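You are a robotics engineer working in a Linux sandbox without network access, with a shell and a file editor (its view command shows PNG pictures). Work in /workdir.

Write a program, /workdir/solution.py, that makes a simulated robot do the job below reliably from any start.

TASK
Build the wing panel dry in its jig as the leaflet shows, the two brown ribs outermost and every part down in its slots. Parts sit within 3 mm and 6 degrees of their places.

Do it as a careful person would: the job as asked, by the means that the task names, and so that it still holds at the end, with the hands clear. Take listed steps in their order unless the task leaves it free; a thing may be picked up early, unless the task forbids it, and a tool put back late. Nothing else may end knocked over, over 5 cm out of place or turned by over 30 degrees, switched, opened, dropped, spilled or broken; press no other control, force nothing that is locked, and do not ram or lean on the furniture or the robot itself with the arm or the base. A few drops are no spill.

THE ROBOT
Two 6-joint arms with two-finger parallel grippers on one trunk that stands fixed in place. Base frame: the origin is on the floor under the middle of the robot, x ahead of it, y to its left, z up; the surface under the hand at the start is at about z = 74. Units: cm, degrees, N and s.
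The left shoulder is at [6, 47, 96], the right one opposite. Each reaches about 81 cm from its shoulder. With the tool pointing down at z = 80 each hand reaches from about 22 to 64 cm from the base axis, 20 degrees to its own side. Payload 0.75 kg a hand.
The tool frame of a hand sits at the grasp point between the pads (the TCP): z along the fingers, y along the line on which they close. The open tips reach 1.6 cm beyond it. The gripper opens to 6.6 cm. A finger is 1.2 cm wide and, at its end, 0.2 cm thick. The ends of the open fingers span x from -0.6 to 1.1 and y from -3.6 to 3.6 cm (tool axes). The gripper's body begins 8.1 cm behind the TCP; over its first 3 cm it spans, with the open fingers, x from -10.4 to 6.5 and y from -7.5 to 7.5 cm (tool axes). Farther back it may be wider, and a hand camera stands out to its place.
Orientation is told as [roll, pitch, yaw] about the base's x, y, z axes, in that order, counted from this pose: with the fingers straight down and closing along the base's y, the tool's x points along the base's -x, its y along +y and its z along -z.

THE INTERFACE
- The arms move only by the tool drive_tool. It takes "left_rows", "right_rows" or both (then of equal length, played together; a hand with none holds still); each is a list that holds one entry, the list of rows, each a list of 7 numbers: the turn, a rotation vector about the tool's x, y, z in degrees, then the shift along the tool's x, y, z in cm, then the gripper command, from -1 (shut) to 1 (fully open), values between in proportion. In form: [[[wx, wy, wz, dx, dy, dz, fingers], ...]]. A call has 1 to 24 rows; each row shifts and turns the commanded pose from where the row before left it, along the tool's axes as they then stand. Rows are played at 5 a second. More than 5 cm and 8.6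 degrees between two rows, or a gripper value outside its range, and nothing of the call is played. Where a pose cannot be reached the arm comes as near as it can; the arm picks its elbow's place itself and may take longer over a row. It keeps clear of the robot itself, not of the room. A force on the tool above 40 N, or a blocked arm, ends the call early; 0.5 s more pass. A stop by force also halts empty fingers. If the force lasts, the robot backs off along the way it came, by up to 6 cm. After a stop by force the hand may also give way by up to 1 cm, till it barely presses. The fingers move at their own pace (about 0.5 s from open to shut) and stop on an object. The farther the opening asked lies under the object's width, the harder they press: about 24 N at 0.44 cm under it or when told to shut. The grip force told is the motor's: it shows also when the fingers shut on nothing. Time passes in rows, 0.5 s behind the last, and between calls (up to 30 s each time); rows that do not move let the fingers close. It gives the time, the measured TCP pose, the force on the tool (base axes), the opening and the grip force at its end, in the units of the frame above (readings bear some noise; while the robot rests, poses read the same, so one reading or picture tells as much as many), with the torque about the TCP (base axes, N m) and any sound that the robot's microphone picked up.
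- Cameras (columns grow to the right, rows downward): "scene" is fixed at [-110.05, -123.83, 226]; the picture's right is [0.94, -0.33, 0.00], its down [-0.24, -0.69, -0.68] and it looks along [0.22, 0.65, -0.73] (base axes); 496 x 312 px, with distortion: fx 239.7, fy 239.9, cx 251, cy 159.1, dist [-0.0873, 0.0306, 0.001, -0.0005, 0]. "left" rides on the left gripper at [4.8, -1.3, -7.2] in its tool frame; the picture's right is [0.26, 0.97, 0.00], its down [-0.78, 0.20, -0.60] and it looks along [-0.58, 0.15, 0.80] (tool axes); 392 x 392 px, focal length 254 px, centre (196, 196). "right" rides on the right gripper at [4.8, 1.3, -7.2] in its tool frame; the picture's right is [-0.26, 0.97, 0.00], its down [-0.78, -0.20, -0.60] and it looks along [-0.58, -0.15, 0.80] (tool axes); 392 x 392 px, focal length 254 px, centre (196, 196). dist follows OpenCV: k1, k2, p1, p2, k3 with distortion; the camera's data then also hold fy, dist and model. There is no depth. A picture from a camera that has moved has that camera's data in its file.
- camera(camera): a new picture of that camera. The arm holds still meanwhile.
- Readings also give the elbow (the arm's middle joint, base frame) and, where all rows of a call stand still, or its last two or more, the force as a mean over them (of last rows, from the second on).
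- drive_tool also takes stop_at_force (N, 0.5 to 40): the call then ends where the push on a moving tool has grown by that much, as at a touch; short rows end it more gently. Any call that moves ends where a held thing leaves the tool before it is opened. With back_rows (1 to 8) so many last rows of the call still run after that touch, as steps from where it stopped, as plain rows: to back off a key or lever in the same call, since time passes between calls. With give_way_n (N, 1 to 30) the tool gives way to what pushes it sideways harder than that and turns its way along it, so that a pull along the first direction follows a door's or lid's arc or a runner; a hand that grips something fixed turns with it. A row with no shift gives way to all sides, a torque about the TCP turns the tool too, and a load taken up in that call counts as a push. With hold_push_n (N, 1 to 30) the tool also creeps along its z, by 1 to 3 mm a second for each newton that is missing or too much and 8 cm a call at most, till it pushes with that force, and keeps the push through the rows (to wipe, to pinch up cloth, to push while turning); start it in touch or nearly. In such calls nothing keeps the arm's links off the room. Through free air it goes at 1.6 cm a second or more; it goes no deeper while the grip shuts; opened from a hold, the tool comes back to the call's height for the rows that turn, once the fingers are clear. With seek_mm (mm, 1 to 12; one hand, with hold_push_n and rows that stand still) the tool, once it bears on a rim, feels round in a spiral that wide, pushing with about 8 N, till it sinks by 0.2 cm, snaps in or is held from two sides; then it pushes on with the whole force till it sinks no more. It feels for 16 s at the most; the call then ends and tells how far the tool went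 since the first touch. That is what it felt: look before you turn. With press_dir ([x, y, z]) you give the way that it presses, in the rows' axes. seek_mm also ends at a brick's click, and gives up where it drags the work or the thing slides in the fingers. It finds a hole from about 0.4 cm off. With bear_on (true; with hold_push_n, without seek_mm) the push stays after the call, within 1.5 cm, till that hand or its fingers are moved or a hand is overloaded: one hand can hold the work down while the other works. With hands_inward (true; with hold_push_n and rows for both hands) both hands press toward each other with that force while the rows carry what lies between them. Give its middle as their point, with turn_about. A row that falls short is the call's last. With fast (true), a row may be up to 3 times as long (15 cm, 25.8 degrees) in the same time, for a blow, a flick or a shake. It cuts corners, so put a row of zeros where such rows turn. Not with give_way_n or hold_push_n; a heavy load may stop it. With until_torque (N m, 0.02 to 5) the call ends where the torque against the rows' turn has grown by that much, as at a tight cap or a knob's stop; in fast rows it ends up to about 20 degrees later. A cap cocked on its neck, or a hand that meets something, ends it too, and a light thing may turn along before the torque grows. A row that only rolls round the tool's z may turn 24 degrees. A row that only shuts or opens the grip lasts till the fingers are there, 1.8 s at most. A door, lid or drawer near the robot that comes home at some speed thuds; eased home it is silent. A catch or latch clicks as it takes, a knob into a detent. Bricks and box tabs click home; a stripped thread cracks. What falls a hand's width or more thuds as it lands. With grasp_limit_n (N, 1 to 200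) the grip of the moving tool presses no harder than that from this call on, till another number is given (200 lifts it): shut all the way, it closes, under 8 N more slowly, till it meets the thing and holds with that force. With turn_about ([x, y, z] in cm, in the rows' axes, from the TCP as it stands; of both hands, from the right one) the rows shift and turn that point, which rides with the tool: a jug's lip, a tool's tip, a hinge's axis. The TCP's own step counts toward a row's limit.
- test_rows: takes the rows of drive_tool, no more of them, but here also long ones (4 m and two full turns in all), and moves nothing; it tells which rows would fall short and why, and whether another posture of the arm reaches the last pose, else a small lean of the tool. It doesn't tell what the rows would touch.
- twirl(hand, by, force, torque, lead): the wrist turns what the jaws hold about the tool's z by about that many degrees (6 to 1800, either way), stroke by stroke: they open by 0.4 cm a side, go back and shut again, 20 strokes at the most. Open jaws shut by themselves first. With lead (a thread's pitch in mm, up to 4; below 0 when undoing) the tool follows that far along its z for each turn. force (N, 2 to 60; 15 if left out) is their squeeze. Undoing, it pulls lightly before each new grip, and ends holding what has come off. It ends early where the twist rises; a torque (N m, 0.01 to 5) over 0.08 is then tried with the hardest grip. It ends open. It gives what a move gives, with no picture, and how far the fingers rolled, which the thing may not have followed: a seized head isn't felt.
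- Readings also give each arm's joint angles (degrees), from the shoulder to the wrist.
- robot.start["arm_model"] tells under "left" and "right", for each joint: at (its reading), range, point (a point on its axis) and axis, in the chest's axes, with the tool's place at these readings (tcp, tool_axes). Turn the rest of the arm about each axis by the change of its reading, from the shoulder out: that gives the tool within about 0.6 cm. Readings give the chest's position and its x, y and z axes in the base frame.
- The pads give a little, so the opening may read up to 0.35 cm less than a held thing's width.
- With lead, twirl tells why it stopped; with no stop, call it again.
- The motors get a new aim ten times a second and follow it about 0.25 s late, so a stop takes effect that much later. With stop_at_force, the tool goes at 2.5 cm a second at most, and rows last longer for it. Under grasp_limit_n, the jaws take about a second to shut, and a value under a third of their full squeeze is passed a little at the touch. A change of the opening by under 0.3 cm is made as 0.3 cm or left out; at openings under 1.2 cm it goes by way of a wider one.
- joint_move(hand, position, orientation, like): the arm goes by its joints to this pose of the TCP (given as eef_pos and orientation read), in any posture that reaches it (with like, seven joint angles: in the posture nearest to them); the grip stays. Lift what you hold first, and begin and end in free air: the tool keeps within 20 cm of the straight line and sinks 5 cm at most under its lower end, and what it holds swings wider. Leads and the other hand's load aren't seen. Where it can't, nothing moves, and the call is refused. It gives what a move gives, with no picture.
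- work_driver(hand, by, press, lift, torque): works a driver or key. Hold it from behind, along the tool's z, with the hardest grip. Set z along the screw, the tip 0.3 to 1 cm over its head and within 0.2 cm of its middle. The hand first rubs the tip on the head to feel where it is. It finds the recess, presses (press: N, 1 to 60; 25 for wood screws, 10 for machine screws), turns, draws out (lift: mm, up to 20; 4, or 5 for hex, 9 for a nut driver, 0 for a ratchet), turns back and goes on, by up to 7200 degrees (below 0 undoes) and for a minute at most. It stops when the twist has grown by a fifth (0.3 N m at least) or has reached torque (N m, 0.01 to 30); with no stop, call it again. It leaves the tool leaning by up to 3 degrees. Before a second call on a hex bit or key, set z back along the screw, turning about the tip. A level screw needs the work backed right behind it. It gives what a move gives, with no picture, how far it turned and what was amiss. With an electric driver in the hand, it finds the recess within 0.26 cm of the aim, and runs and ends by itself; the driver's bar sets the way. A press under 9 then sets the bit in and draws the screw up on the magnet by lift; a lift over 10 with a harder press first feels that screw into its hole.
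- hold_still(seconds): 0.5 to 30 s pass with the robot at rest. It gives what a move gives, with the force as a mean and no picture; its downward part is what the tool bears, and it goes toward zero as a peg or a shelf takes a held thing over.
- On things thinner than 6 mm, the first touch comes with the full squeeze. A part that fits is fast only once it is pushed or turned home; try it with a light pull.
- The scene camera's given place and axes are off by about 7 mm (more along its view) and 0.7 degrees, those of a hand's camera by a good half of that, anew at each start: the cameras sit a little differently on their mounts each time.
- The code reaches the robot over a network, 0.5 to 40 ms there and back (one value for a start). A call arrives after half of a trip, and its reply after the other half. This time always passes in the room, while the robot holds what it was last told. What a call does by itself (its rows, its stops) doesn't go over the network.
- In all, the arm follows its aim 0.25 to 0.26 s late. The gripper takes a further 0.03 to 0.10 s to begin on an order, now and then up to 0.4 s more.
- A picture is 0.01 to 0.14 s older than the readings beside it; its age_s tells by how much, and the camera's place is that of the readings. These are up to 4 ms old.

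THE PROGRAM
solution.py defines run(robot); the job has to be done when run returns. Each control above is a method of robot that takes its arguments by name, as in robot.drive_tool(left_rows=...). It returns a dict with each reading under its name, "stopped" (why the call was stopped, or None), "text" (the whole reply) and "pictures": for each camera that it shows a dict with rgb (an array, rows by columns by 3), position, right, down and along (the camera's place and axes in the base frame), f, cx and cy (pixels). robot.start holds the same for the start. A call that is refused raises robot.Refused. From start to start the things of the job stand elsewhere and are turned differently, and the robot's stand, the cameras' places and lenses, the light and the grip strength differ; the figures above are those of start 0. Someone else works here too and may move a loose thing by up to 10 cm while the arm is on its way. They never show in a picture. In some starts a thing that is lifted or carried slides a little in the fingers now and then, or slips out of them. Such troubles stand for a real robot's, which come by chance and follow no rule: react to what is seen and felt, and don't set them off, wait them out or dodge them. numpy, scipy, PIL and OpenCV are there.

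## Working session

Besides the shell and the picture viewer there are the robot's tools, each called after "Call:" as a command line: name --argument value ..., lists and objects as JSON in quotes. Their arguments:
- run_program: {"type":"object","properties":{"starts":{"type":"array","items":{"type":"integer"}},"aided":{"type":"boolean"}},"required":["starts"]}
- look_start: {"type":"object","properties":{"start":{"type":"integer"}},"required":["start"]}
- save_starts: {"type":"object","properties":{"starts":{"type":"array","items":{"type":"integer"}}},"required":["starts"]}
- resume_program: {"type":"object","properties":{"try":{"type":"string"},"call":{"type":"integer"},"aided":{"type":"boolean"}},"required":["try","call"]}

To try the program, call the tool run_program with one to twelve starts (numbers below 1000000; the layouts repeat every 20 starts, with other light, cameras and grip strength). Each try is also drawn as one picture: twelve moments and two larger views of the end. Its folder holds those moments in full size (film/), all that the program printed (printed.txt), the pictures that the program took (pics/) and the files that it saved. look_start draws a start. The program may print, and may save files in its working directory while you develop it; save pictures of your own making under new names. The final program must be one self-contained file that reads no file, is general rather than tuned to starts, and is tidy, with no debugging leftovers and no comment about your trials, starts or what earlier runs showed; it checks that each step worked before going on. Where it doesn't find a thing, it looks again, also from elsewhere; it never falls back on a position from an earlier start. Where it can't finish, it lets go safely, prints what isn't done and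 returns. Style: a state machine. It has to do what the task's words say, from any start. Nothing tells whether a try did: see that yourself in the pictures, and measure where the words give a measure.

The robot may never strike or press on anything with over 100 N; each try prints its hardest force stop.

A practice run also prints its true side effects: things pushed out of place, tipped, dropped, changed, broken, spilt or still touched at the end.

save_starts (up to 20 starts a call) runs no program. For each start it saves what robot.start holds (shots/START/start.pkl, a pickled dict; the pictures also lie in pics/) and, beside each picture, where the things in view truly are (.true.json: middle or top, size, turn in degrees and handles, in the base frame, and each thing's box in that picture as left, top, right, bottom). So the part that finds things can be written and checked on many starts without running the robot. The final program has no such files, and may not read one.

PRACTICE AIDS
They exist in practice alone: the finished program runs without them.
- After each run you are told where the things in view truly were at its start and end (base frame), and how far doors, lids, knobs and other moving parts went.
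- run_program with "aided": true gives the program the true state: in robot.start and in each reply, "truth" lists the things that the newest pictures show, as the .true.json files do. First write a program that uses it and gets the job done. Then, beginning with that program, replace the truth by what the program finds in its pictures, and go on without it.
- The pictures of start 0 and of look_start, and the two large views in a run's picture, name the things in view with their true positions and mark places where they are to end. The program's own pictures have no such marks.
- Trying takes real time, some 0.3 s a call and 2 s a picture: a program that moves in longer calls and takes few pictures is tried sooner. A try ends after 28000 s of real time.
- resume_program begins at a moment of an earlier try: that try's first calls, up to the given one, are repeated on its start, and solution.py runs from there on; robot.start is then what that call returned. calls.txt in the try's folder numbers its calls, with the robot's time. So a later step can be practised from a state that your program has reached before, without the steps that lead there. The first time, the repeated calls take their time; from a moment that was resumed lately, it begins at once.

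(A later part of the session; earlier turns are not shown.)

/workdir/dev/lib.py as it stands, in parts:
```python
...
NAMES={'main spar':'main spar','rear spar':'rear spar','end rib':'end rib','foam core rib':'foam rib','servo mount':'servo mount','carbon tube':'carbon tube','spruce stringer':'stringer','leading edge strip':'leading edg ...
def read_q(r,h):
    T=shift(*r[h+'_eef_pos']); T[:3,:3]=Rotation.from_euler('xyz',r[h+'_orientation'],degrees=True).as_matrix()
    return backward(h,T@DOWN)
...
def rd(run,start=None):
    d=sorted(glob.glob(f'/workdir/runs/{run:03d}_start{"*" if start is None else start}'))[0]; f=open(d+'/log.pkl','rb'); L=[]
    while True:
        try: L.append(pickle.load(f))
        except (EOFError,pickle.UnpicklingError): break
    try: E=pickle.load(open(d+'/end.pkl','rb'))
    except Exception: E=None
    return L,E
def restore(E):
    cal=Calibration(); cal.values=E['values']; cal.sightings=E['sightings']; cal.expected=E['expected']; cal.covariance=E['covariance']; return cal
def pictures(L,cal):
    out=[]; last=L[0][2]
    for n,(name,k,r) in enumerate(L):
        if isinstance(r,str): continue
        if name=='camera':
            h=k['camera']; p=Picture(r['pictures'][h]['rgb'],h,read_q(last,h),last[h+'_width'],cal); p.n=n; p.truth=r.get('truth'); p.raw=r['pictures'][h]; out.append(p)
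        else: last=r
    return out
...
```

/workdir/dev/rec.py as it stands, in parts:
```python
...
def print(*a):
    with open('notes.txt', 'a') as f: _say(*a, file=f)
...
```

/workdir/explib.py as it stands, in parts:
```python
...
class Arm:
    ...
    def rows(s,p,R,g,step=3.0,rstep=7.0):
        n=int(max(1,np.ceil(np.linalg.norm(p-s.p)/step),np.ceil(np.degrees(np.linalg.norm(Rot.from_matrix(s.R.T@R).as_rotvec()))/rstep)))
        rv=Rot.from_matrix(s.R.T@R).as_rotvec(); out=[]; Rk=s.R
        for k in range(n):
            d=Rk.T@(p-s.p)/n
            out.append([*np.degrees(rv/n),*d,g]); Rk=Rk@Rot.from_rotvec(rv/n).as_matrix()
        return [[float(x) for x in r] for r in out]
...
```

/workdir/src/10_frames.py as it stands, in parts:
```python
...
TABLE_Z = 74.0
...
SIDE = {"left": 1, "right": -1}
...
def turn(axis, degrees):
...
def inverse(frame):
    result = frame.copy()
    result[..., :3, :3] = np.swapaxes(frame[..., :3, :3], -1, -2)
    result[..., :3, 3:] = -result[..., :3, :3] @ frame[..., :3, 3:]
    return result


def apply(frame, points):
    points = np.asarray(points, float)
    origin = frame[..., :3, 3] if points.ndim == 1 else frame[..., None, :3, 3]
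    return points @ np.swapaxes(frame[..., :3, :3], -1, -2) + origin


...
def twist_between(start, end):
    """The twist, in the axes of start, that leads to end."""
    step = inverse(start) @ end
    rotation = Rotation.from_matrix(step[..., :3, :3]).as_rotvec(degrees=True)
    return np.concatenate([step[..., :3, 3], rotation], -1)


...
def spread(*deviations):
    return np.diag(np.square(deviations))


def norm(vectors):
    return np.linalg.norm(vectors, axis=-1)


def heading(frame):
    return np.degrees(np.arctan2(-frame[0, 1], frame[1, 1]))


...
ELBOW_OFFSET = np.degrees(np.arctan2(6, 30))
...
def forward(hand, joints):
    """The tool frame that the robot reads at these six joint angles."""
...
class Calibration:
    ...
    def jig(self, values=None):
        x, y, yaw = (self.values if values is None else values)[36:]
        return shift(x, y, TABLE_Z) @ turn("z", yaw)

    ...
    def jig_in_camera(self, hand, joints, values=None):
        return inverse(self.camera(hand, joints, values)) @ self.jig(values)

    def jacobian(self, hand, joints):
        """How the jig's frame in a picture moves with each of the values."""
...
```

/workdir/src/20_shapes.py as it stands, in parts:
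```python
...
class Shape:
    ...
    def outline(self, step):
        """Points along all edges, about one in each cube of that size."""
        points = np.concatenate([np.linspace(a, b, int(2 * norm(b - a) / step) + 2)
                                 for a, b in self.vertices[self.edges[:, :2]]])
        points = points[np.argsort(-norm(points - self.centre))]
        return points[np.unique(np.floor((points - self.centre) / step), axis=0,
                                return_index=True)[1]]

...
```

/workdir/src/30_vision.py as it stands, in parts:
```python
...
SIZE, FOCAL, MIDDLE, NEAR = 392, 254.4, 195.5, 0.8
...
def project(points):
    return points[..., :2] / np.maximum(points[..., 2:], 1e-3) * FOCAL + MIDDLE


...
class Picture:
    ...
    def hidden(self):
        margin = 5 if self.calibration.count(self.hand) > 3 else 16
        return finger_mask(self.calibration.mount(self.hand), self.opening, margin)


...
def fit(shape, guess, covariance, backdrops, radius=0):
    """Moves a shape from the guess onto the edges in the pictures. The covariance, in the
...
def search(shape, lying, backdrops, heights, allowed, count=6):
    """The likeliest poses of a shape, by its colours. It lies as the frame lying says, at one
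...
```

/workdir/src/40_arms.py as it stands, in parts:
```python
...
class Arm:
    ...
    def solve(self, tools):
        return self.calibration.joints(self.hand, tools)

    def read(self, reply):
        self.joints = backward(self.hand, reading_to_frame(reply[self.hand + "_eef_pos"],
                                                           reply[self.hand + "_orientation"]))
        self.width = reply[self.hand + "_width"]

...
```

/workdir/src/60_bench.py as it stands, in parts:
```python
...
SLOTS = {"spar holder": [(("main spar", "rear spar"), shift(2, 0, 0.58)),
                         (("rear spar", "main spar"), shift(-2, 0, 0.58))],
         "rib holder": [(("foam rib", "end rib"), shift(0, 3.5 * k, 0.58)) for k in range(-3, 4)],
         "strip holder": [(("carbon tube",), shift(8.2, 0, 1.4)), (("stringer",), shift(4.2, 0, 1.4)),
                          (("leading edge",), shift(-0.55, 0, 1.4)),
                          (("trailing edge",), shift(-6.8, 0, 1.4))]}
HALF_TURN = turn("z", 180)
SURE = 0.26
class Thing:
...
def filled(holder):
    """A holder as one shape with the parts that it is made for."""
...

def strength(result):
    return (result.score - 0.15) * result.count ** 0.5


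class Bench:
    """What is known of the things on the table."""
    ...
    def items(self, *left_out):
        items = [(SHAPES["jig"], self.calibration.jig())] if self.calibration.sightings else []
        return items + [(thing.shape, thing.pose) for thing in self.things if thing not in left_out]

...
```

Call:
run_program --starts '[11,12,13,14,15,16,17,18,19]' --aided true

```text
start 11: the program ran to its end; ended at 162 s after 64 calls; force stops 0; side effects: none; picture: runs/011_start11/film.png
truly, at the start (base frame, cm): main spar middle [33.0, -9.0, 76.0], turned -89.0 degrees; rear spar middle [29.0, -9.1, 75.5], turned -89.0 degrees; servo mount middle [43.8, 12.2, 75.5], turned 109.0 degrees; carbon tube middle [44.8, -35.7, 75.9], turned 1.0 degrees; spruce stringer middle [44.8, -39.7, 75.8], turned 1.0 degrees; leading edge strip middle [44.9, -44.4, 76.5], turned 1.0 degrees; trailing edge strip middle [53.1, -57.1, 74.6], turned 0.0 degrees; spar holder middle [31.0, -9.1, 74.8], turned -89.0 degrees; strip holder middle [44.9, -43.9, 75.0], turned -89.0 degrees; wing panel leaflet middle [73.2, -13.8, 87.3], turned -91.0 degrees
truly, at the end (base frame, cm): main spar middle [33.0, -9.0, 76.0], turned -89.0 degrees; rear spar middle [29.0, -9.1, 75.5], turned -89.0 degrees; end rib middle [62.7, 26.2, 76.1], turned -86.0 degrees; foam core rib middle [62.2, 33.2, 76.1], turned -86.0 degrees; foam core rib middle [62.4, 29.7, 76.1], turned -86.0 degrees; foam core rib middle [62.9, 22.8, 76.1], turned -86.0 degrees; foam core rib middle [63.2, 19.3, 76.1], turned -86.0 degrees; foam core rib middle [63.7, 12.3, 76.1], turned -86.0 degrees; end rib middle [63.4, 15.8, 76.1], turned -86.0 degrees; servo mount middle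 [43.8, 12.2, 75.5], turned 109.0 degrees; servo mount middle [34.4, 24.9, 75.5], turned -12.0 degrees; carbon tube middle [44.8, -35.7, 75.9], turned 1.0 degrees; spruce stringer middle [44.8, -39.7, 75.8], turned 1.0 degrees; leading edge strip middle [44.9, -44.4, 76.5], turned 1.0 degrees; trailing edge strip middle [53.1, -57.1, 74.6], turned 0.0 degrees; strip holder middle [44.9, -43.9, 75.0], turned -89.0 degrees
truly, parts that move: blue mailer left inner wall turns from 90 (shut) to 0 (open) degrees: 0 at the start, 0 to 0 on the way, 0 at the end; blue mailer left outer wall turns from 90 (shut) to 0 (open) degrees: -0 at the start, -0 to -0 on the way, -0 at the end; blue mailer left back ear turns from 90 (shut) to 0 (open) degrees: 0 at the start, 0 to 0 on the way, 0 at the end; blue mailer left wall top turns from 90 (shut) to 0 (open) degrees: 0 at the start, 0 to 0 on the way, 0 at the end; blue mailer left front ear turns from 90 (shut) to 0 (open) degrees: -0 at the start, -0 to -0 on the way, -0 at the end
calls 64 clock 161.8 cpu 11

start 12: the program ran to its end; ended at 193 s after 69 calls; force stops 0; side effects: none; picture: runs/011_start12/film.png
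truly, at the start (base frame, cm): main spar middle [39.9, 0.4, 76.0], turned -84.0 degrees; rear spar middle [36.0, 0.0, 75.5], turned -84.0 degrees; end rib middle [52.4, 35.3, 76.1], turned -93.0 degrees; foam core rib middle [52.8, 42.3, 76.1], turned -93.0 degrees; foam core rib middle [52.6, 38.8, 76.1], turned -93.0 degrees; foam core rib middle [52.2, 31.8, 76.1], turned -93.0 degrees; foam core rib middle [52.0, 28.3, 76.1], turned -93.0 degrees; foam core rib middle [51.5, 21.3, 76.1], turned -93.0 degrees; end rib middle [51.7, 24.8, 76.1], turned -93.0 degrees; servo mount middle [39.5, 25.3, 75.5], turned -78.0 degrees; servo mount middle [38.6, 36.9, 75.5], turned 6.0 degrees; carbon tube middle [49.8, -25.1, 75.9], turned 1.0 degrees; spruce stringer middle [49.9, -29.1, 75.8], turned 1.0 degrees; leading edge strip middle [50.0, -33.8, 76.5], turned 1.0 degrees; trailing edge strip middle [53.0, -48.1, 74.6], turned 178.0 degrees; spar holder middle [37.9, 0.2, 74.8], turned -84.0 degrees
truly, at the end (base frame, cm): main spar middle [39.9, 0.4, 76.0], turned -84.0 degrees; rear spar middle [36.0, 0.0, 75.5], turned -84.0 degrees; end rib middle [52.4, 35.3, 76.1], turned -93.0 degrees; foam core rib middle [52.8, 42.3, 76.1], turned -93.0 degrees; foam core rib middle [52.6, 38.8, 76.1], turned -93.0 degrees; foam core rib middle [51.5, 21.3, 76.1], turned -93.0 degrees; servo mount middle [39.5, 25.3, 75.5], turned -78.0 degrees; servo mount middle [38.6, 36.9, 75.5], turned 6.0 degrees; carbon tube middle [49.8, -25.1, 75.9], turned 1.0 degrees; spruce stringer middle [49.9, -29.1, 75.8], turned 1.0 degrees; leading edge strip middle [50.0, -33.8, 76.5], turned 1.0 degrees; trailing edge strip middle [53.0, -48.1, 74.6], turned 178.0 degrees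; blue mailer left inner wall middle [46.7, -63.1, 74.1], turned to 0.0 degrees (shut 90.0, open 0.0); blue mailer left front ear middle [38.0, -71.0, 74.1], turned to -0.0 degrees (shut 90.0, open 0.0); blue mailer left wall top middle [46.7, -66.5, 74.1], turned to 0.0 degrees (shut 90.0, open 0.0); blue mailer left outer wall middle [46.7, -70.0, 74.1], turned to -0.0 degrees (shut 90.0, open 0.0)
truly, parts that move: blue mailer left inner wall turns from 90 (shut) to 0 (open) degrees: 0 at the start, 0 to 0 on the way, 0 at the end; blue mailer left front ear turns from 90 (shut) to 0 (open) degrees: -0 at the start, -0 to -0 on the way, -0 at the end; blue mailer left outer wall turns from 90 (shut) to 0 (open) degrees: -0 at the start, -0 to -0 on the way, -0 at the end; blue mailer left back ear turns from 90 (shut) to 0 (open) degrees: 0 at the start, 0 to 0 on the way, 0 at the end; blue mailer front wall turns from 90 (shut) to 0 (open) degrees: 0 at the start, 0 to 0 on the way, 0 at the end; blue mailer left wall top turns from 90 (shut) to 0 (open) degrees: 0 at the start, 0 to 0 on the way, 0 at the end; blue mailer left lid wing turns from 90 (shut) to 0 (open) degrees: 0 at the start, 0 to 0 on the way, 0 at the end; blue mailer back wall turns from 90 (shut) to 0 (open) degrees: -0 at the start, -0 to -0 on the way, -0 at the end
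calls 69 clock 193.4 cpu 13

start 13: the program ran to its end; ended at 219 s after 77 calls; force stops 0; side effects: none; picture: runs/011_start13/film.png
truly, at the start (base frame, cm): main spar middle [32.8, -21.6, 76.0], turned -87.0 degrees; rear spar middle [28.8, -21.8, 75.5], turned -87.0 degrees; end rib middle [55.8, 19.1, 76.1], turned -92.0 degrees; foam core rib middle [56.0, 26.1, 76.1], turned -92.0 degrees; foam core rib middle [55.9, 22.6, 76.1], turned -92.0 degrees; foam core rib middle [55.7, 15.6, 76.1], turned -92.0 degrees; foam core rib middle [55.6, 12.1, 76.1], turned -92.0 degrees; foam core rib middle [55.4, 5.1, 76.1], turned -92.0 degrees; end rib middle [55.5, 8.6, 76.1], turned -92.0 degrees; servo mount middle [36.7, 9.5, 75.5], turned 111.0 degrees; servo mount middle [32.4, 18.9, 75.5], turned -50.0 degrees; carbon tube middle [44.3, -43.1, 75.9], turned 0.0 degrees; spruce stringer middle [44.3, -47.1, 75.8], turned 0.0 degrees; leading edge strip middle [54.6, -65.0, 75.1], turned -1.0 degrees; trailing edge strip middle [43.9, -56.2, 76.0], turned -14.0 degrees; spar holder middle [30.8, -21.7, 74.8], turned -87.0 degrees
truly, at the end (base frame, cm): main spar middle [32.8, -21.6, 76.0], turned -87.0 degrees; rear spar middle [28.8, -21.8, 75.5], turned -87.0 degrees; end rib middle [55.8, 19.1, 76.1], turned -92.0 degrees; foam core rib middle [56.0, 26.1, 76.1], turned -92.0 degrees; foam core rib middle [55.9, 22.6, 76.1], turned -92.0 degrees; foam core rib middle [55.7, 15.6, 76.1], turned -92.0 degrees; foam core rib middle [55.6, 12.1, 76.1], turned -92.0 degrees; foam core rib middle [55.4, 5.1, 76.1], turned -92.0 degrees; end rib middle [55.5, 8.6, 76.1], turned -92.0 degrees; servo mount middle [36.7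, 9.5, 75.5], turned 111.0 degrees; servo mount middle [32.4, 18.9, 75.5], turned -50.0 degrees; carbon tube middle [44.3, -43.1, 75.9], turned 0.0 degrees; spruce stringer middle [44.3, -47.1, 75.8], turned 0.0 degrees; leading edge strip middle [54.6, -65.0, 75.1], turned -1.0 degrees; trailing edge strip middle [43.9, -56.2, 76.0], turned -14.0 degrees; strip holder middle [44.2, -51.3, 75.0], turned -90.0 degrees
truly, parts that move: blue mailer left inner wall turns from 90 (shut) to 0 (open) degrees: 0 at the start, 0 to 0 on the way, 0 at the end
calls 77 clock 219.4 cpu 12

start 14: the program ran to its end; ended at 174 s after 65 calls; force stops 0; side effects: none; picture: runs/011_start14/film.png
truly, at the start (base frame, cm): main spar middle [35.3, -9.9, 76.0], turned -90.0 degrees; rear spar middle [30.3, 11.2, 74.9], turned -94.0 degrees; end rib middle [54.6, 30.5, 76.1], turned -74.0 degrees; foam core rib middle [52.6, 37.2, 76.1], turned -74.0 degrees; foam core rib middle [53.6, 33.8, 76.1], turned -74.0 degrees; foam core rib middle [55.6, 27.1, 76.1], turned -74.0 degrees; foam core rib middle [56.6, 23.7, 76.1], turned -74.0 degrees; foam core rib middle [58.5, 17.0, 76.1], turned -74.0 degrees; end rib middle [57.5, 20.4, 76.1], turned -74.0 degrees; servo mount middle [37.1, 16.8, 75.5], turned 100.0 degrees; servo mount middle [38.4, 25.4, 75.5], turned -116.0 degrees; carbon tube middle [58.3, -30.3, 75.9], turned 10.0 degrees; spruce stringer middle [59.0, -34.2, 75.8], turned 10.0 degrees; leading edge strip middle [59.8, -38.9, 76.5], turned 10.0 degrees; trailing edge strip middle [66.1, -49.8, 75.4], turned -18.0 degrees; spar holder middle [33.3, -9.9, 74.8], turned -90.0 degrees
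truly, at the end (base frame, cm): main spar middle [35.3, -9.9, 76.0], turned -90.0 degrees; end rib middle [54.6, 30.5, 76.1], turned -74.0 degrees; foam core rib middle [52.6, 37.2, 76.1], turned -74.0 degrees; foam core rib middle [53.6, 33.8, 76.1], turned -74.0 degrees; foam core rib middle [55.6, 27.1, 76.1], turned -74.0 degrees; foam core rib middle [56.6, 23.7, 76.1], turned -74.0 degrees; foam core rib middle [58.5, 17.0, 76.1], turned -74.0 degrees; end rib middle [57.5, 20.4, 76.1], turned -74.0 degrees; servo mount middle [37.1, 16.8, 75.5], turned 100.0 degrees; servo mount middle [38.4, 25.4, 75.5], turned -116.0 degrees; carbon tube middle [58.3, -30.3, 75.9], turned 10.0 degrees; spruce stringer middle [59.0, -34.2, 75.8], turned 10.0 degrees; leading edge strip middle [59.8, -38.9, 76.5], turned 10.0 degrees; trailing edge strip middle [66.1, -49.8, 75.4], turned -18.0 degrees; blue mailer left inner wall middle [41.7, -68.1, 74.1], turned to 0.0 degrees (shut 90.0, open 0.0); blue mailer left wall top middle [41.7, -71.5, 74.1], turned to 0.0 degrees (shut 90.0, open 0.0)
truly, parts that move: blue mailer left inner wall turns from 90 (shut) to 0 (open) degrees: 0 at the start, 0 to 0 on the way, 0 at the end; blue mailer left front ear turns from 90 (shut) to 0 (open) degrees: -0 at the start, -0 to -0 on the way, -0 at the end; blue mailer left wall top turns from 90 (shut) to 0 (open) degrees: 0 at the start, 0 to 0 on the way, 0 at the end; blue mailer left back ear turns from 90 (shut) to 0 (open) degrees: 0 at the start, 0 to 0 on the way, 0 at the end; blue mailer left outer wall turns from 90 (shut) to 0 (open) degrees: -0 at the start, -0 to -0 on the way, -0 at the end; blue mailer left lid wing turns from 90 (shut) to 0 (open) degrees: 0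 at the start, 0 to 0 on the way, 0 at the end; blue mailer front wall turns from 90 (shut) to 0 (open) degrees: 0 at the start, 0 to 0 on the way, 0 at the end
calls 65 clock 174.3 cpu 12

start 15: the program ran to its end; ended at 173 s after 65 calls; force stops 0; side effects: none; picture: runs/011_start15/film.png
truly, at the start (base frame, cm): main spar middle [36.7, 3.2, 76.0], turned -81.0 degrees; rear spar middle [32.8, 2.5, 75.5], turned -81.0 degrees; end rib middle [52.0, 33.5, 76.1], turned -79.0 degrees; foam core rib middle [50.7, 40.4, 76.1], turned -79.0 degrees; foam core rib middle [51.4, 36.9, 76.1], turned -79.0 degrees; foam core rib middle [52.7, 30.0, 76.1], turned -79.0 degrees; foam core rib middle [53.3, 26.6, 76.1], turned -79.0 degrees; foam core rib middle [54.6, 19.7, 76.1], turned -79.0 degrees; end rib middle [53.9, 23.2, 76.1], turned -79.0 degrees; servo mount middle [38.1, 43.0, 75.5], turned -30.0 degrees; servo mount middle [35.6, 29.5, 75.5], turned -12.0 degrees; carbon tube middle [51.0, -29.1, 75.9], turned -2.0 degrees; spruce stringer middle [50.9, -33.1, 75.8], turned -2.0 degrees; leading edge strip middle [50.7, -37.9, 76.5], turned -2.0 degrees; trailing edge strip middle [51.3, -50.6, 75.6], turned -146.0 degrees; spar holder middle [34.8, 2.8, 74.8], turned -81.0 degrees
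truly, at the end (base frame, cm): main spar middle [36.7, 3.2, 76.0], turned -81.0 degrees; rear spar middle [32.8, 2.5, 75.5], turned -81.0 degrees; end rib middle [52.0, 33.5, 76.1], turned -79.0 degrees; foam core rib middle [50.7, 40.4, 76.1], turned -79.0 degrees; foam core rib middle [51.4, 36.9, 76.1], turned -79.0 degrees; foam core rib middle [52.7, 30.0, 76.1], turned -79.0 degrees; foam core rib middle [53.3, 26.6, 76.1], turned -79.0 degrees; foam core rib middle [54.6, 19.7, 76.1], turned -79.0 degrees; end rib middle [53.9, 23.2, 76.1], turned -79.0 degrees; servo mount middle [38.1, 43.0, 75.5], turned -30.0 degrees; servo mount middle [35.6, 29.5, 75.5], turned -12.0 degrees; carbon tube middle [51.0, -29.1, 75.9], turned -2.0 degrees; spruce stringer middle [50.9, -33.1, 75.8], turned -2.0 degrees; leading edge strip middle [50.7, -37.9, 76.5], turned -2.0 degrees; trailing edge strip middle [51.3, -50.6, 75.6], turned -146.0 degrees; blue mailer left inner wall middle [41.7, -63.1, 74.1], turned to 0.0 degrees (shut 90.0, open 0.0)
truly, parts that move: blue mailer left inner wall turns from 90 (shut) to 0 (open) degrees: 0 at the start, 0 to 0 on the way, 0 at the end
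calls 65 clock 172.7 cpu 11

start 16: the program ran to its end; ended at 199 s after 72 calls; force stops 0; side effects: none; picture: runs/011_start16/film.png
truly, at the start (base frame, cm): main spar middle [34.5, 5.3, 76.0], turned -82.0 degrees; rear spar middle [30.5, 4.7, 75.5], turned -82.0 degrees; end rib middle [56.2, 34.4, 76.1], turned -84.0 degrees; foam core rib middle [55.5, 41.4, 76.1], turned -84.0 degrees; foam core rib middle [55.9, 37.9, 76.1], turned -84.0 degrees; foam core rib middle [56.6, 30.9, 76.1], turned -84.0 degrees; foam core rib middle [56.9, 27.4, 76.1], turned -84.0 degrees; foam core rib middle [57.6, 20.5, 76.1], turned -84.0 degrees; end rib middle [57.3, 23.9, 76.1], turned -84.0 degrees; servo mount middle [32.1, 38.4, 75.5], turned -83.0 degrees; servo mount middle [41.8, 31.1, 75.5], turned -117.0 degrees; carbon tube middle [43.2, -26.2, 75.9], turned 8.0 degrees; spruce stringer middle [43.8, -30.2, 75.8], turned 8.0 degrees; leading edge strip middle [44.5, -34.8, 76.5], turned 8.0 degrees; trailing edge strip middle [58.3, -52.9, 74.6], turned 178.0 degrees; spar holder middle [32.5, 5.0, 74.8], turned -82.0 degrees
truly, at the end (base frame, cm): main spar middle [34.5, 5.3, 76.0], turned -82.0 degrees; rear spar middle [30.5, 4.7, 75.5], turned -82.0 degrees; foam core rib middle [57.6, 20.5, 76.1], turned -84.0 degrees; end rib middle [57.3, 23.9, 76.1], turned -84.0 degrees; servo mount middle [41.8, 31.1, 75.5], turned -117.0 degrees; carbon tube middle [43.2, -26.2, 75.9], turned 8.0 degrees; spruce stringer middle [43.8, -30.2, 75.8], turned 8.0 degrees; leading edge strip middle [44.5, -34.8, 76.5], turned 8.0 degrees; trailing edge strip middle [58.3, -52.9, 74.6], turned 178.0 degrees; blue mailer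 left inner wall middle [41.7, -63.1, 74.1], turned to 0.0 degrees (shut 90.0, open 0.0); blue mailer left wall top middle [41.7, -66.5, 74.1], turned to 0.0 degrees (shut 90.0, open 0.0); blue mailer left front ear middle [33.0, -71.0, 74.1], turned to -0.0 degrees (shut 90.0, open 0.0); blue mailer left outer wall middle [41.7, -70.0, 74.1], turned to -0.0 degrees (shut 90.0, open 0.0); blue mailer left back ear middle [50.4, -71.0, 74.1], turned to 0.0 degrees (shut 90.0, open 0.0); strip holder middle [44.4, -34.3, 75.0], turned -82.0 degrees; airspeed sensor box middle [58.7, -61.0, 74.9], turned 0.0 degrees
truly, parts that move: blue mailer left inner wall turns from 90 (shut) to 0 (open) degrees: 0 at the start, 0 to 0 on the way, 0 at the end; blue mailer left front ear turns from 90 (shut) to 0 (open) degrees: -0 at the start, -0 to -0 on the way, -0 at the end; blue mailer left outer wall turns from 90 (shut) to 0 (open) degrees: -0 at the start, -0 to -0 on the way, -0 at the end; blue mailer left back ear turns from 90 (shut) to 0 (open) degrees: 0 at the start, 0 to 0 on the way, 0 at the end; blue mailer front wall turns from 90 (shut) to 0 (open) degrees: 0 at the start, 0 to 0 on the way, 0 at the end; blue mailer left lid wing turns from 90 (shut) to 0 (open) degrees: 0 at the start, 0 to 0 on the way, 0 at the end; blue mailer back wall turns from 90 (shut) to 0 (open) degrees: -0 at the start, -0 to -0 on the way, -0 at the end; blue mailer left wall top turns from 90 (shut) to 0 (open) degrees: 0 at the start, 0 to 0 on the way, 0 at the end
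calls 72 clock 199.1 cpu 11

start 17: the program ran to its end; ended at 173 s after 69 calls; force stops 0; side effects: none; picture: runs/011_start17/film.png
truly, at the start (base frame, cm): main spar middle [38.2, -5.7, 76.0], turned -85.0 degrees; rear spar middle [34.3, -6.0, 75.5], turned -85.0 degrees; end rib middle [60.6, 29.8, 76.1], turned -84.0 degrees; foam core rib middle [59.8, 36.7, 76.1], turned -84.0 degrees; foam core rib middle [60.2, 33.3, 76.1], turned -84.0 degrees; foam core rib middle [61.0, 26.3, 76.1], turned -84.0 degrees; foam core rib middle [61.4, 22.8, 76.1], turned -84.0 degrees; foam core rib middle [62.1, 15.9, 76.1], turned -84.0 degrees; end rib middle [61.7, 19.3, 76.1], turned -84.0 degrees; servo mount middle [39.2, 20.7, 75.5], turned -35.0 degrees; servo mount middle [41.0, 31.6, 75.5], turned -168.0 degrees; carbon tube middle [51.4, -34.2, 75.9], turned 5.0 degrees; spruce stringer middle [51.8, -38.2, 75.8], turned 5.0 degrees; leading edge strip middle [51.7, -56.2, 75.1], turned -1.0 degrees; trailing edge strip middle [52.7, -49.2, 76.0], turned 5.0 degrees; spar holder middle [36.2, -5.9, 74.8], turned -85.0 degrees
truly, at the end (base frame, cm): main spar middle [38.2, -5.7, 76.0], turned -85.0 degrees; rear spar middle [34.3, -6.0, 75.5], turned -85.0 degrees; servo mount middle [39.2, 20.7, 75.5], turned -35.0 degrees; servo mount middle [41.0, 31.6, 75.5], turned -168.0 degrees; carbon tube middle [51.4, -34.2, 75.9], turned 5.0 degrees; spruce stringer middle [51.8, -38.2, 75.8], turned 5.0 degrees; leading edge strip middle [51.7, -56.2, 75.1], turned -1.0 degrees; trailing edge strip middle [52.7, -49.2, 76.0], turned 5.0 degrees; blue mailer left inner wall middle [46.7, -68.1, 74.1], turned to 0.0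 degrees (shut 90.0, open 0.0); blue mailer left wall top middle [46.7, -71.5, 74.1], turned to 0.0 degrees (shut 90.0, open 0.0); blue mailer left front ear middle [38.0, -76.0, 74.1], turned to -0.0 degrees (shut 90.0, open 0.0); strip holder middle [52.1, -42.4, 75.0], turned -85.0 degrees; blue mailer left outer wall middle [46.7, -75.0, 74.1], turned to -0.0 degrees (shut 90.0, open 0.0); blue mailer left back ear middle [55.4, -76.0, 74.1], turned to 0.0 degrees (shut 90.0, open 0.0); airspeed sensor box middle [63.7, -66.0, 74.9], turned 0.0 degrees; blue mailer front wall middle [37.9, -87.5, 74.1], turned to 0.0 degrees (shut 90.0, open 0.0)
truly, parts that move: blue mailer left inner wall turns from 90 (shut) to 0 (open) degrees: 0 at the start, 0 to 0 on the way, 0 at the end; blue mailer left front ear turns from 90 (shut) to 0 (open) degrees: -0 at the start, -0 to -0 on the way, -0 at the end; blue mailer left outer wall turns from 90 (shut) to 0 (open) degrees: -0 at the start, -0 to -0 on the way, -0 at the end; blue mailer left back ear turns from 90 (shut) to 0 (open) degrees: 0 at the start, 0 to 0 on the way, 0 at the end; blue mailer left wall top turns from 90 (shut) to 0 (open) degrees: 0 at the start, 0 to 0 on the way, 0 at the end; blue mailer front wall turns from 90 (shut) to 0 (open) degrees: 0 at the start, 0 to 0 on the way, 0 at the end
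calls 69 clock 173.3 cpu 12

start 18: the program ran to its end; ended at 164 s after 66 calls; force stops 0; side effects: none; picture: runs/011_start18/film.png
truly, at the start (base frame, cm): main spar middle [35.8, 2.8, 76.0], turned -96.0 degrees; rear spar middle [31.8, 3.2, 75.5], turned -96.0 degrees; end rib middle [56.1, 34.0, 76.1], turned -87.0 degrees; foam core rib middle [55.7, 40.9, 76.1], turned -87.0 degrees; foam core rib middle [55.9, 37.4, 76.1], turned -87.0 degrees; foam core rib middle [56.3, 30.5, 76.1], turned -87.0 degrees; foam core rib middle [56.5, 27.0, 76.1], turned -87.0 degrees; foam core rib middle [56.9, 20.0, 76.1], turned -87.0 degrees; end rib middle [56.7, 23.5, 76.1], turned -87.0 degrees; servo mount middle [32.8, 40.4, 75.5], turned -127.0 degrees; servo mount middle [44.3, 32.7, 75.5], turned 176.0 degrees; carbon tube middle [50.0, -27.2, 75.9], turned 9.0 degrees; spruce stringer middle [50.6, -31.1, 75.8], turned 9.0 degrees; leading edge strip middle [51.3, -35.8, 76.5], turned 9.0 degrees; trailing edge strip middle [56.8, -44.8, 75.4], turned 169.0 degrees; spar holder middle [33.8, 3.0, 74.8], turned -96.0 degrees
truly, at the end (base frame, cm): main spar middle [35.8, 2.8, 76.0], turned -96.0 degrees; rear spar middle [31.8, 3.2, 75.5], turned -96.0 degrees; end rib middle [56.1, 34.0, 76.1], turned -87.0 degrees; foam core rib middle [55.7, 40.9, 76.1], turned -87.0 degrees; foam core rib middle [55.9, 37.4, 76.1], turned -87.0 degrees; foam core rib middle [56.3, 30.5, 76.1], turned -87.0 degrees; foam core rib middle [56.5, 27.0, 76.1], turned -87.0 degrees; foam core rib middle [56.9, 20.0, 76.1], turned -87.0 degrees; end rib middle [56.7, 23.5, 76.1], turned -87.0 degrees; servo mount middle [32.8,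 40.4, 75.5], turned -127.0 degrees; servo mount middle [44.3, 32.7, 75.5], turned 176.0 degrees; carbon tube middle [50.0, -27.2, 75.9], turned 9.0 degrees; spruce stringer middle [50.6, -31.1, 75.8], turned 9.0 degrees; leading edge strip middle [51.3, -35.8, 76.5], turned 9.0 degrees; trailing edge strip middle [56.8, -44.8, 75.4], turned 169.0 degrees; blue mailer left inner wall middle [41.7, -63.1, 74.1], turned to 0.0 degrees (shut 90.0, open 0.0)
truly, parts that move: blue mailer left inner wall turns from 90 (shut) to 0 (open) degrees: 0 at the start, 0 to 0 on the way, 0 at the end; blue mailer left front ear turns from 90 (shut) to 0 (open) degrees: -0 at the start, -0 to -0 on the way, -0 at the end; blue mailer left outer wall turns from 90 (shut) to 0 (open) degrees: -0 at the start, -0 to -0 on the way, -0 at the end; blue mailer left back ear turns from 90 (shut) to 0 (open) degrees: 0 at the start, 0 to 0 on the way, 0 at the end; blue mailer front wall turns from 90 (shut) to 0 (open) degrees: 0 at the start, 0 to 0 on the way, 0 at the end; blue mailer left wall top turns from 90 (shut) to 0 (open) degrees: 0 at the start, 0 to 0 on the way, 0 at the end; blue mailer left lid wing turns from 90 (shut) to 0 (open) degrees: 0 at the start, 0 to 0 on the way, 0 at the end; blue mailer back wall turns from 90 (shut) to 0 (open) degrees: -0 at the start, -0 to -0 on the way, -0 at the end
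calls 66 clock 163.7 cpu 13

start 19: the program ran to its end; ended at 188 s after 67 calls; force stops 0; side effects: none; picture: runs/011_start19/film.png
truly, at the start (base frame, cm): main spar middle [38.2, -6.1, 76.0], turned -94.0 degrees; rear spar middle [34.2, -5.8, 75.5], turned -94.0 degrees; end rib middle [60.9, 29.4, 76.1], turned -79.0 degrees; foam core rib middle [59.6, 36.3, 76.1], turned -79.0 degrees; foam core rib middle [60.3, 32.8, 76.1], turned -79.0 degrees; foam core rib middle [61.6, 26.0, 76.1], turned -79.0 degrees; foam core rib middle [62.3, 22.5, 76.1], turned -79.0 degrees; foam core rib middle [63.6, 15.6, 76.1], turned -79.0 degrees; end rib middle [62.9, 19.1, 76.1], turned -79.0 degrees; servo mount middle [45.3, 22.1, 75.5], turned 118.0 degrees; servo mount middle [46.2, 32.4, 75.5], turned 107.0 degrees; carbon tube middle [53.6, -31.5, 75.9], turned -4.0 degrees; spruce stringer middle [53.3, -35.5, 75.8], turned -4.0 degrees; leading edge strip middle [53.0, -40.2, 76.5], turned -4.0 degrees; trailing edge strip middle [51.7, -54.2, 75.5], turned 25.0 degrees; spar holder middle [36.2, -6.0, 74.8], turned -94.0 degrees
truly, at the end (base frame, cm): main spar middle [38.2, -6.1, 76.0], turned -94.0 degrees; rear spar middle [34.2, -5.8, 75.5], turned -94.0 degrees; end rib middle [60.9, 29.4, 76.1], turned -79.0 degrees; foam core rib middle [59.6, 36.3, 76.1], turned -79.0 degrees; foam core rib middle [60.3, 32.8, 76.1], turned -79.0 degrees; servo mount middle [45.3, 22.1, 75.5], turned 118.0 degrees; servo mount middle [46.2, 32.4, 75.5], turned 107.0 degrees; carbon tube middle [53.6, -31.5, 75.9], turned -4.0 degrees; spruce stringer middle [53.3, -35.5, 75.8], turned -4.0 degrees; leading edge strip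 middle [53.0, -40.2, 76.5], turned -4.0 degrees; trailing edge strip middle [51.7, -54.2, 75.5], turned 25.0 degrees; blue mailer left inner wall middle [46.7, -68.1, 74.1], turned to 0.0 degrees (shut 90.0, open 0.0); blue mailer left wall top middle [46.7, -71.5, 74.1], turned to 0.0 degrees (shut 90.0, open 0.0); blue mailer left front ear middle [38.0, -76.0, 74.1], turned to -0.0 degrees (shut 90.0, open 0.0); blue mailer left outer wall middle [46.7, -75.0, 74.1], turned to -0.0 degrees (shut 90.0, open 0.0); strip holder middle [53.0, -39.7, 75.0], turned -94.0 degrees
truly, parts that move: blue mailer left inner wall turns from 90 (shut) to 0 (open) degrees: 0 at the start, 0 to 0 on the way, 0 at the end; blue mailer left front ear turns from 90 (shut) to 0 (open) degrees: -0 at the start, -0 to -0 on the way, -0 at the end; blue mailer left outer wall turns from 90 (shut) to 0 (open) degrees: -0 at the start, -0 to -0 on the way, -0 at the end; blue mailer left back ear turns from 90 (shut) to 0 (open) degrees: 0 at the start, 0 to 0 on the way, 0 at the end; blue mailer front wall turns from 90 (shut) to 0 (open) degrees: 0 at the start, 0 to 0 on the way, 0 at the end; blue mailer left wall top turns from 90 (shut) to 0 (open) degrees: 0 at the start, 0 to 0 on the way, 0 at the end; blue mailer left lid wing turns from 90 (shut) to 0 (open) degrees: 0 at the start, 0 to 0 on the way, 0 at the end; blue mailer back wall turns from 90 (shut) to 0 (open) degrees: -0 at the start, -0 to -0 on the way, -0 at the end
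calls 67 clock 188.3 cpu 10
```

```bash
cd /workdir && cat >> dev/lib.py <<'E'
def survey_run(k): return rd(9 if k==1 else 10 if k<=10 else 11,k)
E
cat > dev/t_cal.py <<'E'
from lib import *
# stack all sightings; test extra shared parameters against the residuals
def feats(hand,q):
    a=np.radians(q); u=a[1]+np.radians(ELBOW_OFFSET); f=a[1]+a[2]; T=forward(hand,q); z=T[:3,2]
    sg=-SIDE[hand]; R1=turn('z',sg*q[0]); ax2=R1[:3,1]; R3=R1@turn('y',q[1]+q[2]); ax4=R3[:3,2]*sg; ax5=(R3@turn('z',sg*q[3]))[:3,1]
    g=np.array([0,0,-1.]); m=np.cross(z,g)
    return {'sag2u':(1,np.sin(u)),'sag2f':(1,np.sin(f)),'sag2h':(1,m@ax2),'sag3f':(2,np.sin(f)),'sag3h':(2,m@ax2),'sag4':(3,m@ax4),'sag5':(4,m@ax5)}
names=['sag2u','sag2f','sag2h','sag3f','sag3h','sag4','sag5','dirn1','dirn2','dirn3','dirn4','dirn5','dirn6']
data=[]
for k in range(20):
    L,E=survey_run(k); cal=restore(E); rows=[]
    P=pictures(L,cal)
    for hand,q,seen,W,J in cal.sightings:
        r=twist_between(cal.jig_in_camera(hand,q),seen); J=cal.jacobian(hand,q); o=cal.SLICE[hand].start+6
        F=feats(hand,q); X=[J[:,o+F[n][0]]*F[n][1] for n in names[:7]]
        p=[p for p in P if p.hand==hand and np.allclose(p.joints,q)][0]
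        prev=[read_q(x[2],hand) for x in L[:p.n] if x[0] in('drive_tool','joint_move','start')]
        d=np.sign(prev[-1]-prev[-2])
        X+=[J[:,o+j]*d[j] for j in range(6)]
        Lw=np.linalg.cholesky(W).T
        rows.append((Lw@r,Lw@J,Lw@np.array(X).T))
    r,J,X=[np.concatenate(c) for c in zip(*rows)]
    Lp=np.diag(1/np.sqrt(np.diag(cal.prior)))
    r=np.r_[r,Lp@(cal.expected-cal.values)]; J=np.r_[J,Lp]; X=np.r_[X,np.zeros((39,X.shape[1]))]
    Q=np.eye(len(r))-J@np.linalg.pinv(J); data.append((Q@r,Q@X))
    print(k,len(cal.sightings),round(r@r,1),len(r)-39,cal.values[36:],cal.values[6:12],cal.values[24:30],cal.values[:3],cal.values[18:21])
r,X=[np.concatenate(c) for c in zip(*data)]
print('chi2',r@r)
for sel in (range(7),range(7,13)):
    A=X[:,list(sel)]; x=np.linalg.lstsq(A,r,rcond=None)[0]; print([names[i] for i in sel],x,np.sqrt(np.diag(np.linalg.inv(A.T@A))),((r-A@x)**2).sum())
print('per start',sum(((r-X[:,:7]@np.linalg.solve(X[:,:7].T@X[:,:7]+np.eye(7)/0.3**2,X[:,:7].T@r))**2).sum() for r,X in data))
E
python3 dev/t_cal.py
```

```text
0 14 32.1 84 [56.68  0.91 -0.5 ] [-0.18  0.11 -0.39  2.22 -1.1   1.98] [ 0.17 -0.18  0.05 -2.58 -0.88  0.58] [-0.01  0.01  0.37] [-0.33  0.1   0.62]
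1 14 64.2 84 [ 51.14 -18.     0.52] [-0.15 -0.24 -0.19 -1.1   2.35 -1.56] [-0.17  0.62 -0.02  2.38 -0.69 -2.52] [0.15 0.02 0.28] [ 0.04 -0.04 -0.01]
2 14 63.1 84 [51.21 -4.18 -0.68] [-0.3  -0.58  0.17  2.83 -1.87  1.67] [-0.12 -0.19  0.22 -1.88  1.64 -1.42] [ 0.21 -0.31  0.02] [ 0.05 -0.09  0.29]
3 14 40.8 84 [ 56.45 -13.25   0.1 ] [ 0.84 -0.58 -0.43 -4.33 -1.04 -2.13] [-0.05  0.19 -0.08  0.49  0.74 -0.42] [-0.11  0.13 -0.52] [ 0.19  0.33 -0.18]
4 14 47.3 84 [51.4  -3.89 -0.29] [ 0.14  0.22  0.13  0.19 -0.92 -3.39] [ 0.34 -0.33 -0.21 -2.93 -0.03 -1.78] [0.25 0.27 0.08] [0.13 0.15 0.57]
5 14 50.0 84 [51.12 -3.38  0.07] [-0.47 -0.03 -0.02  1.93 -0.68  0.73] [-0.84  0.22 -0.31  3.82  1.94  0.56] [0.03 0.39 0.49] [-0.06 -0.12 -0.84]
6 14 35.6 84 [ 51.48 -17.93   0.48] [ 0.24 -0.06  0.62 -2.89 -0.91  1.74] [-0.04  0.04 -0.46  1.64  0.09  1.14] [-0.42 -0.37  0.35] [0.45 0.44 0.22]
7 14 25.7 84 [51.34 -3.73 -0.18] [-0.21 -0.33  0.35  1.5  -1.18 -0.14] [-0.17 -0.38 -0.13  0.08  0.22  1.35] [-0.08 -0.13 -0.15] [-0.09 -0.05  0.06]
8 14 35.5 84 [56.34 -8.27  0.05] [ 0.39 -0.19 -0.2  -2.49 -1.04 -0.96] [-0.35  0.05 -0.04  1.67  0.76 -2.49] [0.14 0.4  0.2 ] [-0.39 -0.12  0.22]
9 14 51.3 84 [51.88 -3.46  0.06] [ 0.9  -0.32 -0.27 -4.18 -1.62 -2.01] [ 0.45 -0.01 -0.42 -2.23 -1.18  0.37] [0.03 0.09 0.04] [0.33 0.14 0.44]
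10 14 41.5 84 [51.21  1.3  -0.29] [ 0.38 -0.18 -0.26 -1.19 -1.5  -1.62] [ 0.08 -0.45  0.15 -1.51  1.86 -0.88] [-0.46  0.01 -0.35] [ 0.55 -0.03 -0.28]
11 14 43.2 84 [ 51.69 -13.37   0.07] [-0.46 -0.13 -0.34  2.04 -1.12 -0.8 ] [-0.73  0.35 -0.39  4.08 -0.57  1.06] [-0.12 -0.09  0.43] [-0.21 -0.1   0.44]
12 14 119.2 84 [55.95 -2.95  0.32] [ 0.9  -0.27  0.3  -5.86  0.13  0.12] [ 0.56 -0.38 -0.76 -1.52  2.32  4.29] [-0.08 -0.4   0.41] [ 0.15  0.43 -0.18]
13 14 43.1 84 [ 51.78 -18.4    0.2 ] [-0.14  0.06 -0.03  0.05 -1.76  0.93] [-0.2   0.01 -0.31  1.04 -0.55  4.97] [-0.55  0.03 -0.44] [0.1  0.14 0.53]
14 14 36.6 84 [51.51 -8.32  0.03] [ 0.4  -0.45 -0.1  -2.45 -1.65  4.02] [-0.11  0.15  0.18  0.58 -0.07 -1.47] [-0.36  0.22 -0.54] [-0.06 -0.35  0.03]
15 14 41.6 84 [51.65 -3.8  -0.42] [-0.11 -0.57  0.24  1.34 -3.27  0.92] [-0.54 -0.33  0.59  1.2  -0.51  0.23] [-0.09  0.1  -0.91] [ 0.07 -0.09 -0.37]
16 14 44.0 84 [50.61 -3.13  0.33] [ 0.33 -0.85  0.39 -2.78  1.8  -3.74] [ 0.01 -0.93 -0.15  0.55  1.75  2.57] [-0.2   0.44 -0.57] [0.03 0.18 0.32]
17 14 35.7 84 [56.34 -8.77 -0.19] [-0.61  0.19  0.37  3.42 -0.75 -0.83] [-0.48 -0.34 -0.39  1.48  0.01  2.28] [-0.   -0.02 -0.61] [0.04 0.   0.39]
18 14 29.1 84 [51.32 -3.41  0.23] [-0.37 -0.12 -0.03  0.98  1.64 -0.65] [ 0.44 -0.23 -0.31 -1.42 -1.46  0.77] [-0.14 -0.08  0.26] [ 0.   -0.43 -0.11]
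19 14 42.2 84 [56.18 -8.93 -0.36] [-0.38  0.2  -0.23  2.82 -1.23  0.26] [-0.53 -0.09 -0.19  1.16  1.76  1.41] [ 0.1  -0.09 -0.44] [-0.29 -0.11  0.94]
chi2 920.3856088064107
['sag2u', 'sag2f', 'sag2h', 'sag3f', 'sag3h', 'sag4', 'sag5'] [ 0.02 -0.12  0.01  0.18  0.03  0.05 -0.02] [0.03 0.07 0.02 0.08 0.03 0.02 0.03] 905.0309778102051
['dirn1', 'dirn2', 'dirn3', 'dirn4', 'dirn5', 'dirn6'] [-0.   -0.   -0.01 -0.01 -0.   -0.01] [0.   0.   0.   0.01 0.   0.01] 909.2229374276437
per start 848.3583187870934
```

```bash
cd /workdir && python3 - <<'E'
p='src/60_bench.py'; s=open(p).read()
s=s.replace('''def strength(result):''','''def showing(backdrops, shape, pose, count=3):
    """The backdrops that show the most of a shape."""
    points = apply(pose, shape.outline(2.0))

    def worth(backdrop):
        seen = apply(inverse(backdrop.camera), points)
        x, y = np.round(project(seen)).astype(int).T
        inside = (x >= 0) & (x < SIZE) & (y >= 0) & (y < SIZE)
        return (~backdrop.hidden[y[inside], x[inside]] / norm(seen[inside])).sum()

    return [b for b in sorted(backdrops, key=worth, reverse=True)[:count] if worth(b) > 0]


def strength(result):''')
s+='''
    def spot(self, shape, guesses, doubt, backdrops, radius):
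        """The best match of a shape near any of the guesses, if it is a sure one."""
        results = [fit(shape, guess, doubt, showing(backdrops, shape, guess), radius)
                   for guess in guesses]
        results = [result for result in results if result.score > SURE and result.count > 30]
        return max(results, key=strength, default=None)

    def find_holder(self, kind, pictures):
        shape, backdrops = filled(kind), self.backdrops(pictures)
        guesses = search(shape, np.eye(4), backdrops, [TABLE_Z], self.free_of_jig, 4)
        guesses += [guess @ HALF_TURN for guess in guesses[:2]]
        result = self.spot(shape, guesses, spread(1, 2, 0.05, 0.1, 0.1, 3), backdrops, 24)
        if result:
            self.things.append(Thing(kind, result.pose))
        return result

    def free_of_jig(self, places):
        x, y, _ = apply(inverse(self.calibration.jig()), places[:, :3]).T
        return (((x < -11) | (np.abs(y) > 19)) & (places[:, 0] > 22) & (places[:, 0] < 78)
                & (np.abs(places[:, 1]) < 75))
'''
open(p,'w').write(s)
E
cat >> dev/lib.py <<'E'
def truths(L):
    out={}
    for name,k,r in L:
        if isinstance(r,dict):
            for t in r.get('truth') or []:
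                if t['name'] in NAMES: out[(NAMES[t['name']],tuple(np.round(t['centre'][:2])))]=t
    return [(k[0],t) for k,t in out.items()]
def compare(things,T):
    rows=[]
    for th in things:
        c=apply(th.pose,th.shape.centre); cand=[t for k,t in T if k==th.kind]
        if not cand: rows.append((th.kind,c,None,None,None)); continue
        t=min(cand,key=lambda t:norm(np.array(t['centre'])-c)); dy=heading(th.pose)-t['yaw']-90-(90 if th.kind=='xx' else 0)
        rows.append((th.kind,c,np.array(t['centre']),dy,t))
    A=np.array([r[1][:2] for r in rows if r[2] is not None]); B=np.array([r[2][:2] for r in rows if r[2] is not None])
    w=np.ones(len(A)); J=np.zeros((len(A),2,3)); J[:,0,0]=J[:,1,1]=1; J[:,0,2]=-A[:,1]/57.3; J[:,1,2]=(A[:,0]-50)/57.3
    for _ in range(10):
        x=np.linalg.solve(np.einsum('n,nij,nik->jk',w,J,J)+1e-3*np.eye(3),np.einsum('n,nij,ni->j',w,J,B-A)); w=1/(1+(norm(B-A-J@x)/0.15)**2)
    out=[]
    for kind,c,tc,dy,t in rows:
        if tc is None: out.append((kind,None,None)); continue
        e=c+[x[0]-c[1]*x[2]/57.3,x[1]+(c[0]-50)*x[2]/57.3,0]-tc
        per=180 if kind in('main spar','rear spar','carbon tube','stringer','spar holder','rib holder','strip holder') else 360
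        out.append((kind,e,(dy+x[2]+per/2)%per-per/2))
    return out
E
cat > dev/t_find.py <<'E'
from lib import *
for k in map(int,sys.argv[1:]):
    L,E=survey_run(k); cal=restore(E); P=pictures(L,cal)[-10:]; b=Bench(cal); t=time.time()
    R=[b.find_holder(h,P) for h in SLOTS]
    print(k,[(round(float(r.score),2),r.count) if r else None for r in R],[(c[1],round(c[2],1)) if c[1] is not None else None for c in compare(b.things,truths(L))],round(time.time()-t))
E
(python3 dev/t_find.py 0 1 2 3 4 5 6 7 8 9 > tmp/o1 & python3 dev/t_find.py 10 11 12 13 14 15 16 17 18 19 > tmp/o2; wait) 2>&1; cat tmp/o1 tmp/o2 | sed 's/array//g; s/np.float64//g'
```

```text
Traceback (most recent call last):
  File "/workdir/dev/t_find.py", line 5, in <module>
    print(k,[(round(float(r.score),2),r.count) if r else None for r in R],[(c[1],round(c[2],1)) if c[1] is not None else None for c in compare(b.things,truths(L))],round(time.time()-t))
                                                                                                                                       ~~~~~~~^^^^^^^^^^^^^^^^^^^^
  File "/workdir/dev/lib.py", line 55, in compare
    w=np.ones(len(A)); J=np.zeros((len(A),2,3)); J[:,0,0]=J[:,1,1]=1; J[:,0,2]=-A[:,1]/57.3; J[:,1,2]=(A[:,0]-50)/57.3
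                                                                                ~^^^^^
IndexError: too many indices for array: array is 1-dimensional, but 2 were indexed
Traceback (most recent call last):
  File "/workdir/dev/t_find.py", line 5, in <module>
    print(k,[(round(float(r.score),2),r.count) if r else None for r in R],[(c[1],round(c[2],1)) if c[1] is not None else None for c in compare(b.things,truths(L))],round(time.time()-t))
                                                                                                                                       ~~~~~~~^^^^^^^^^^^^^^^^^^^^
  File "/workdir/dev/lib.py", line 55, in compare
    w=np.ones(len(A)); J=np.zeros((len(A),2,3)); J[:,0,0]=J[:,1,1]=1; J[:,0,2]=-A[:,1]/57.3; J[:,1,2]=(A[:,0]-50)/57.3
                                                                                ~^^^^^
IndexError: too many indices for array: array is 1-dimensional, but 2 were indexed
0 [None, None, (0.49, 1610)] [(([ 0.  , -0.  , -0.07]), (89.4))] 34
1 [(0.53, 1563), None, None] [(([-0.  ,  0.  ,  0.08]), (0.7))] 38
2 [(0.47, 1011), (0.41, 2023), (0.4, 1450)] [(([0.02, 0.01, 0.04]), (0.1)), (([-0.01,  0.08,  0.09]), (0.2)), (([-0.03, -0.24, -0.07]), (89.6))] 33
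3 [(0.46, 1330), None, None] [(([0.  , 0.  , 0.07]), (0.4))] 37
4 [(0.44, 1473), (0.43, 2134), (0.4, 1779)] [(([0.  , 0.01, 0.05]), (0.3)), (([0.01, 0.05, 0.13]), (0.4)), (([-0.01, -0.06, -0.06]), (89.8))] 28
5 [(0.56, 1078), (0.36, 2395), (0.45, 1580)] [(([ 0.02, -0.04,  0.02]), (-0.2)), (([ 0.01,  0.07, -0.05]), (-0.1)), (([-0.03, -0.02, -0.  ]), (-89.6))] 32
10 [(0.5, 1270), (0.46, 2012), (0.38, 1509)] [(([-0.03, -0.03,  0.06]), (-0.3)), (([ 0.05,  0.08, -0.01]), (-0.4)), (([-0.  , -0.03, -0.09]), (89.5))] 35
11 [(0.47, 1419), None, (0.44, 1500)] [(([-0.01,  0.03,  0.03]), (-0.2)), (([ 0.01, -0.03,  0.03]), (89.6))] 37
12 [None, (0.31, 2320), (0.47, 1272)] [(([0.  , 0.1 , 0.08]), (-0.4)), (([-0.  , -0.09, -0.14]), (-89.6))] 34
```

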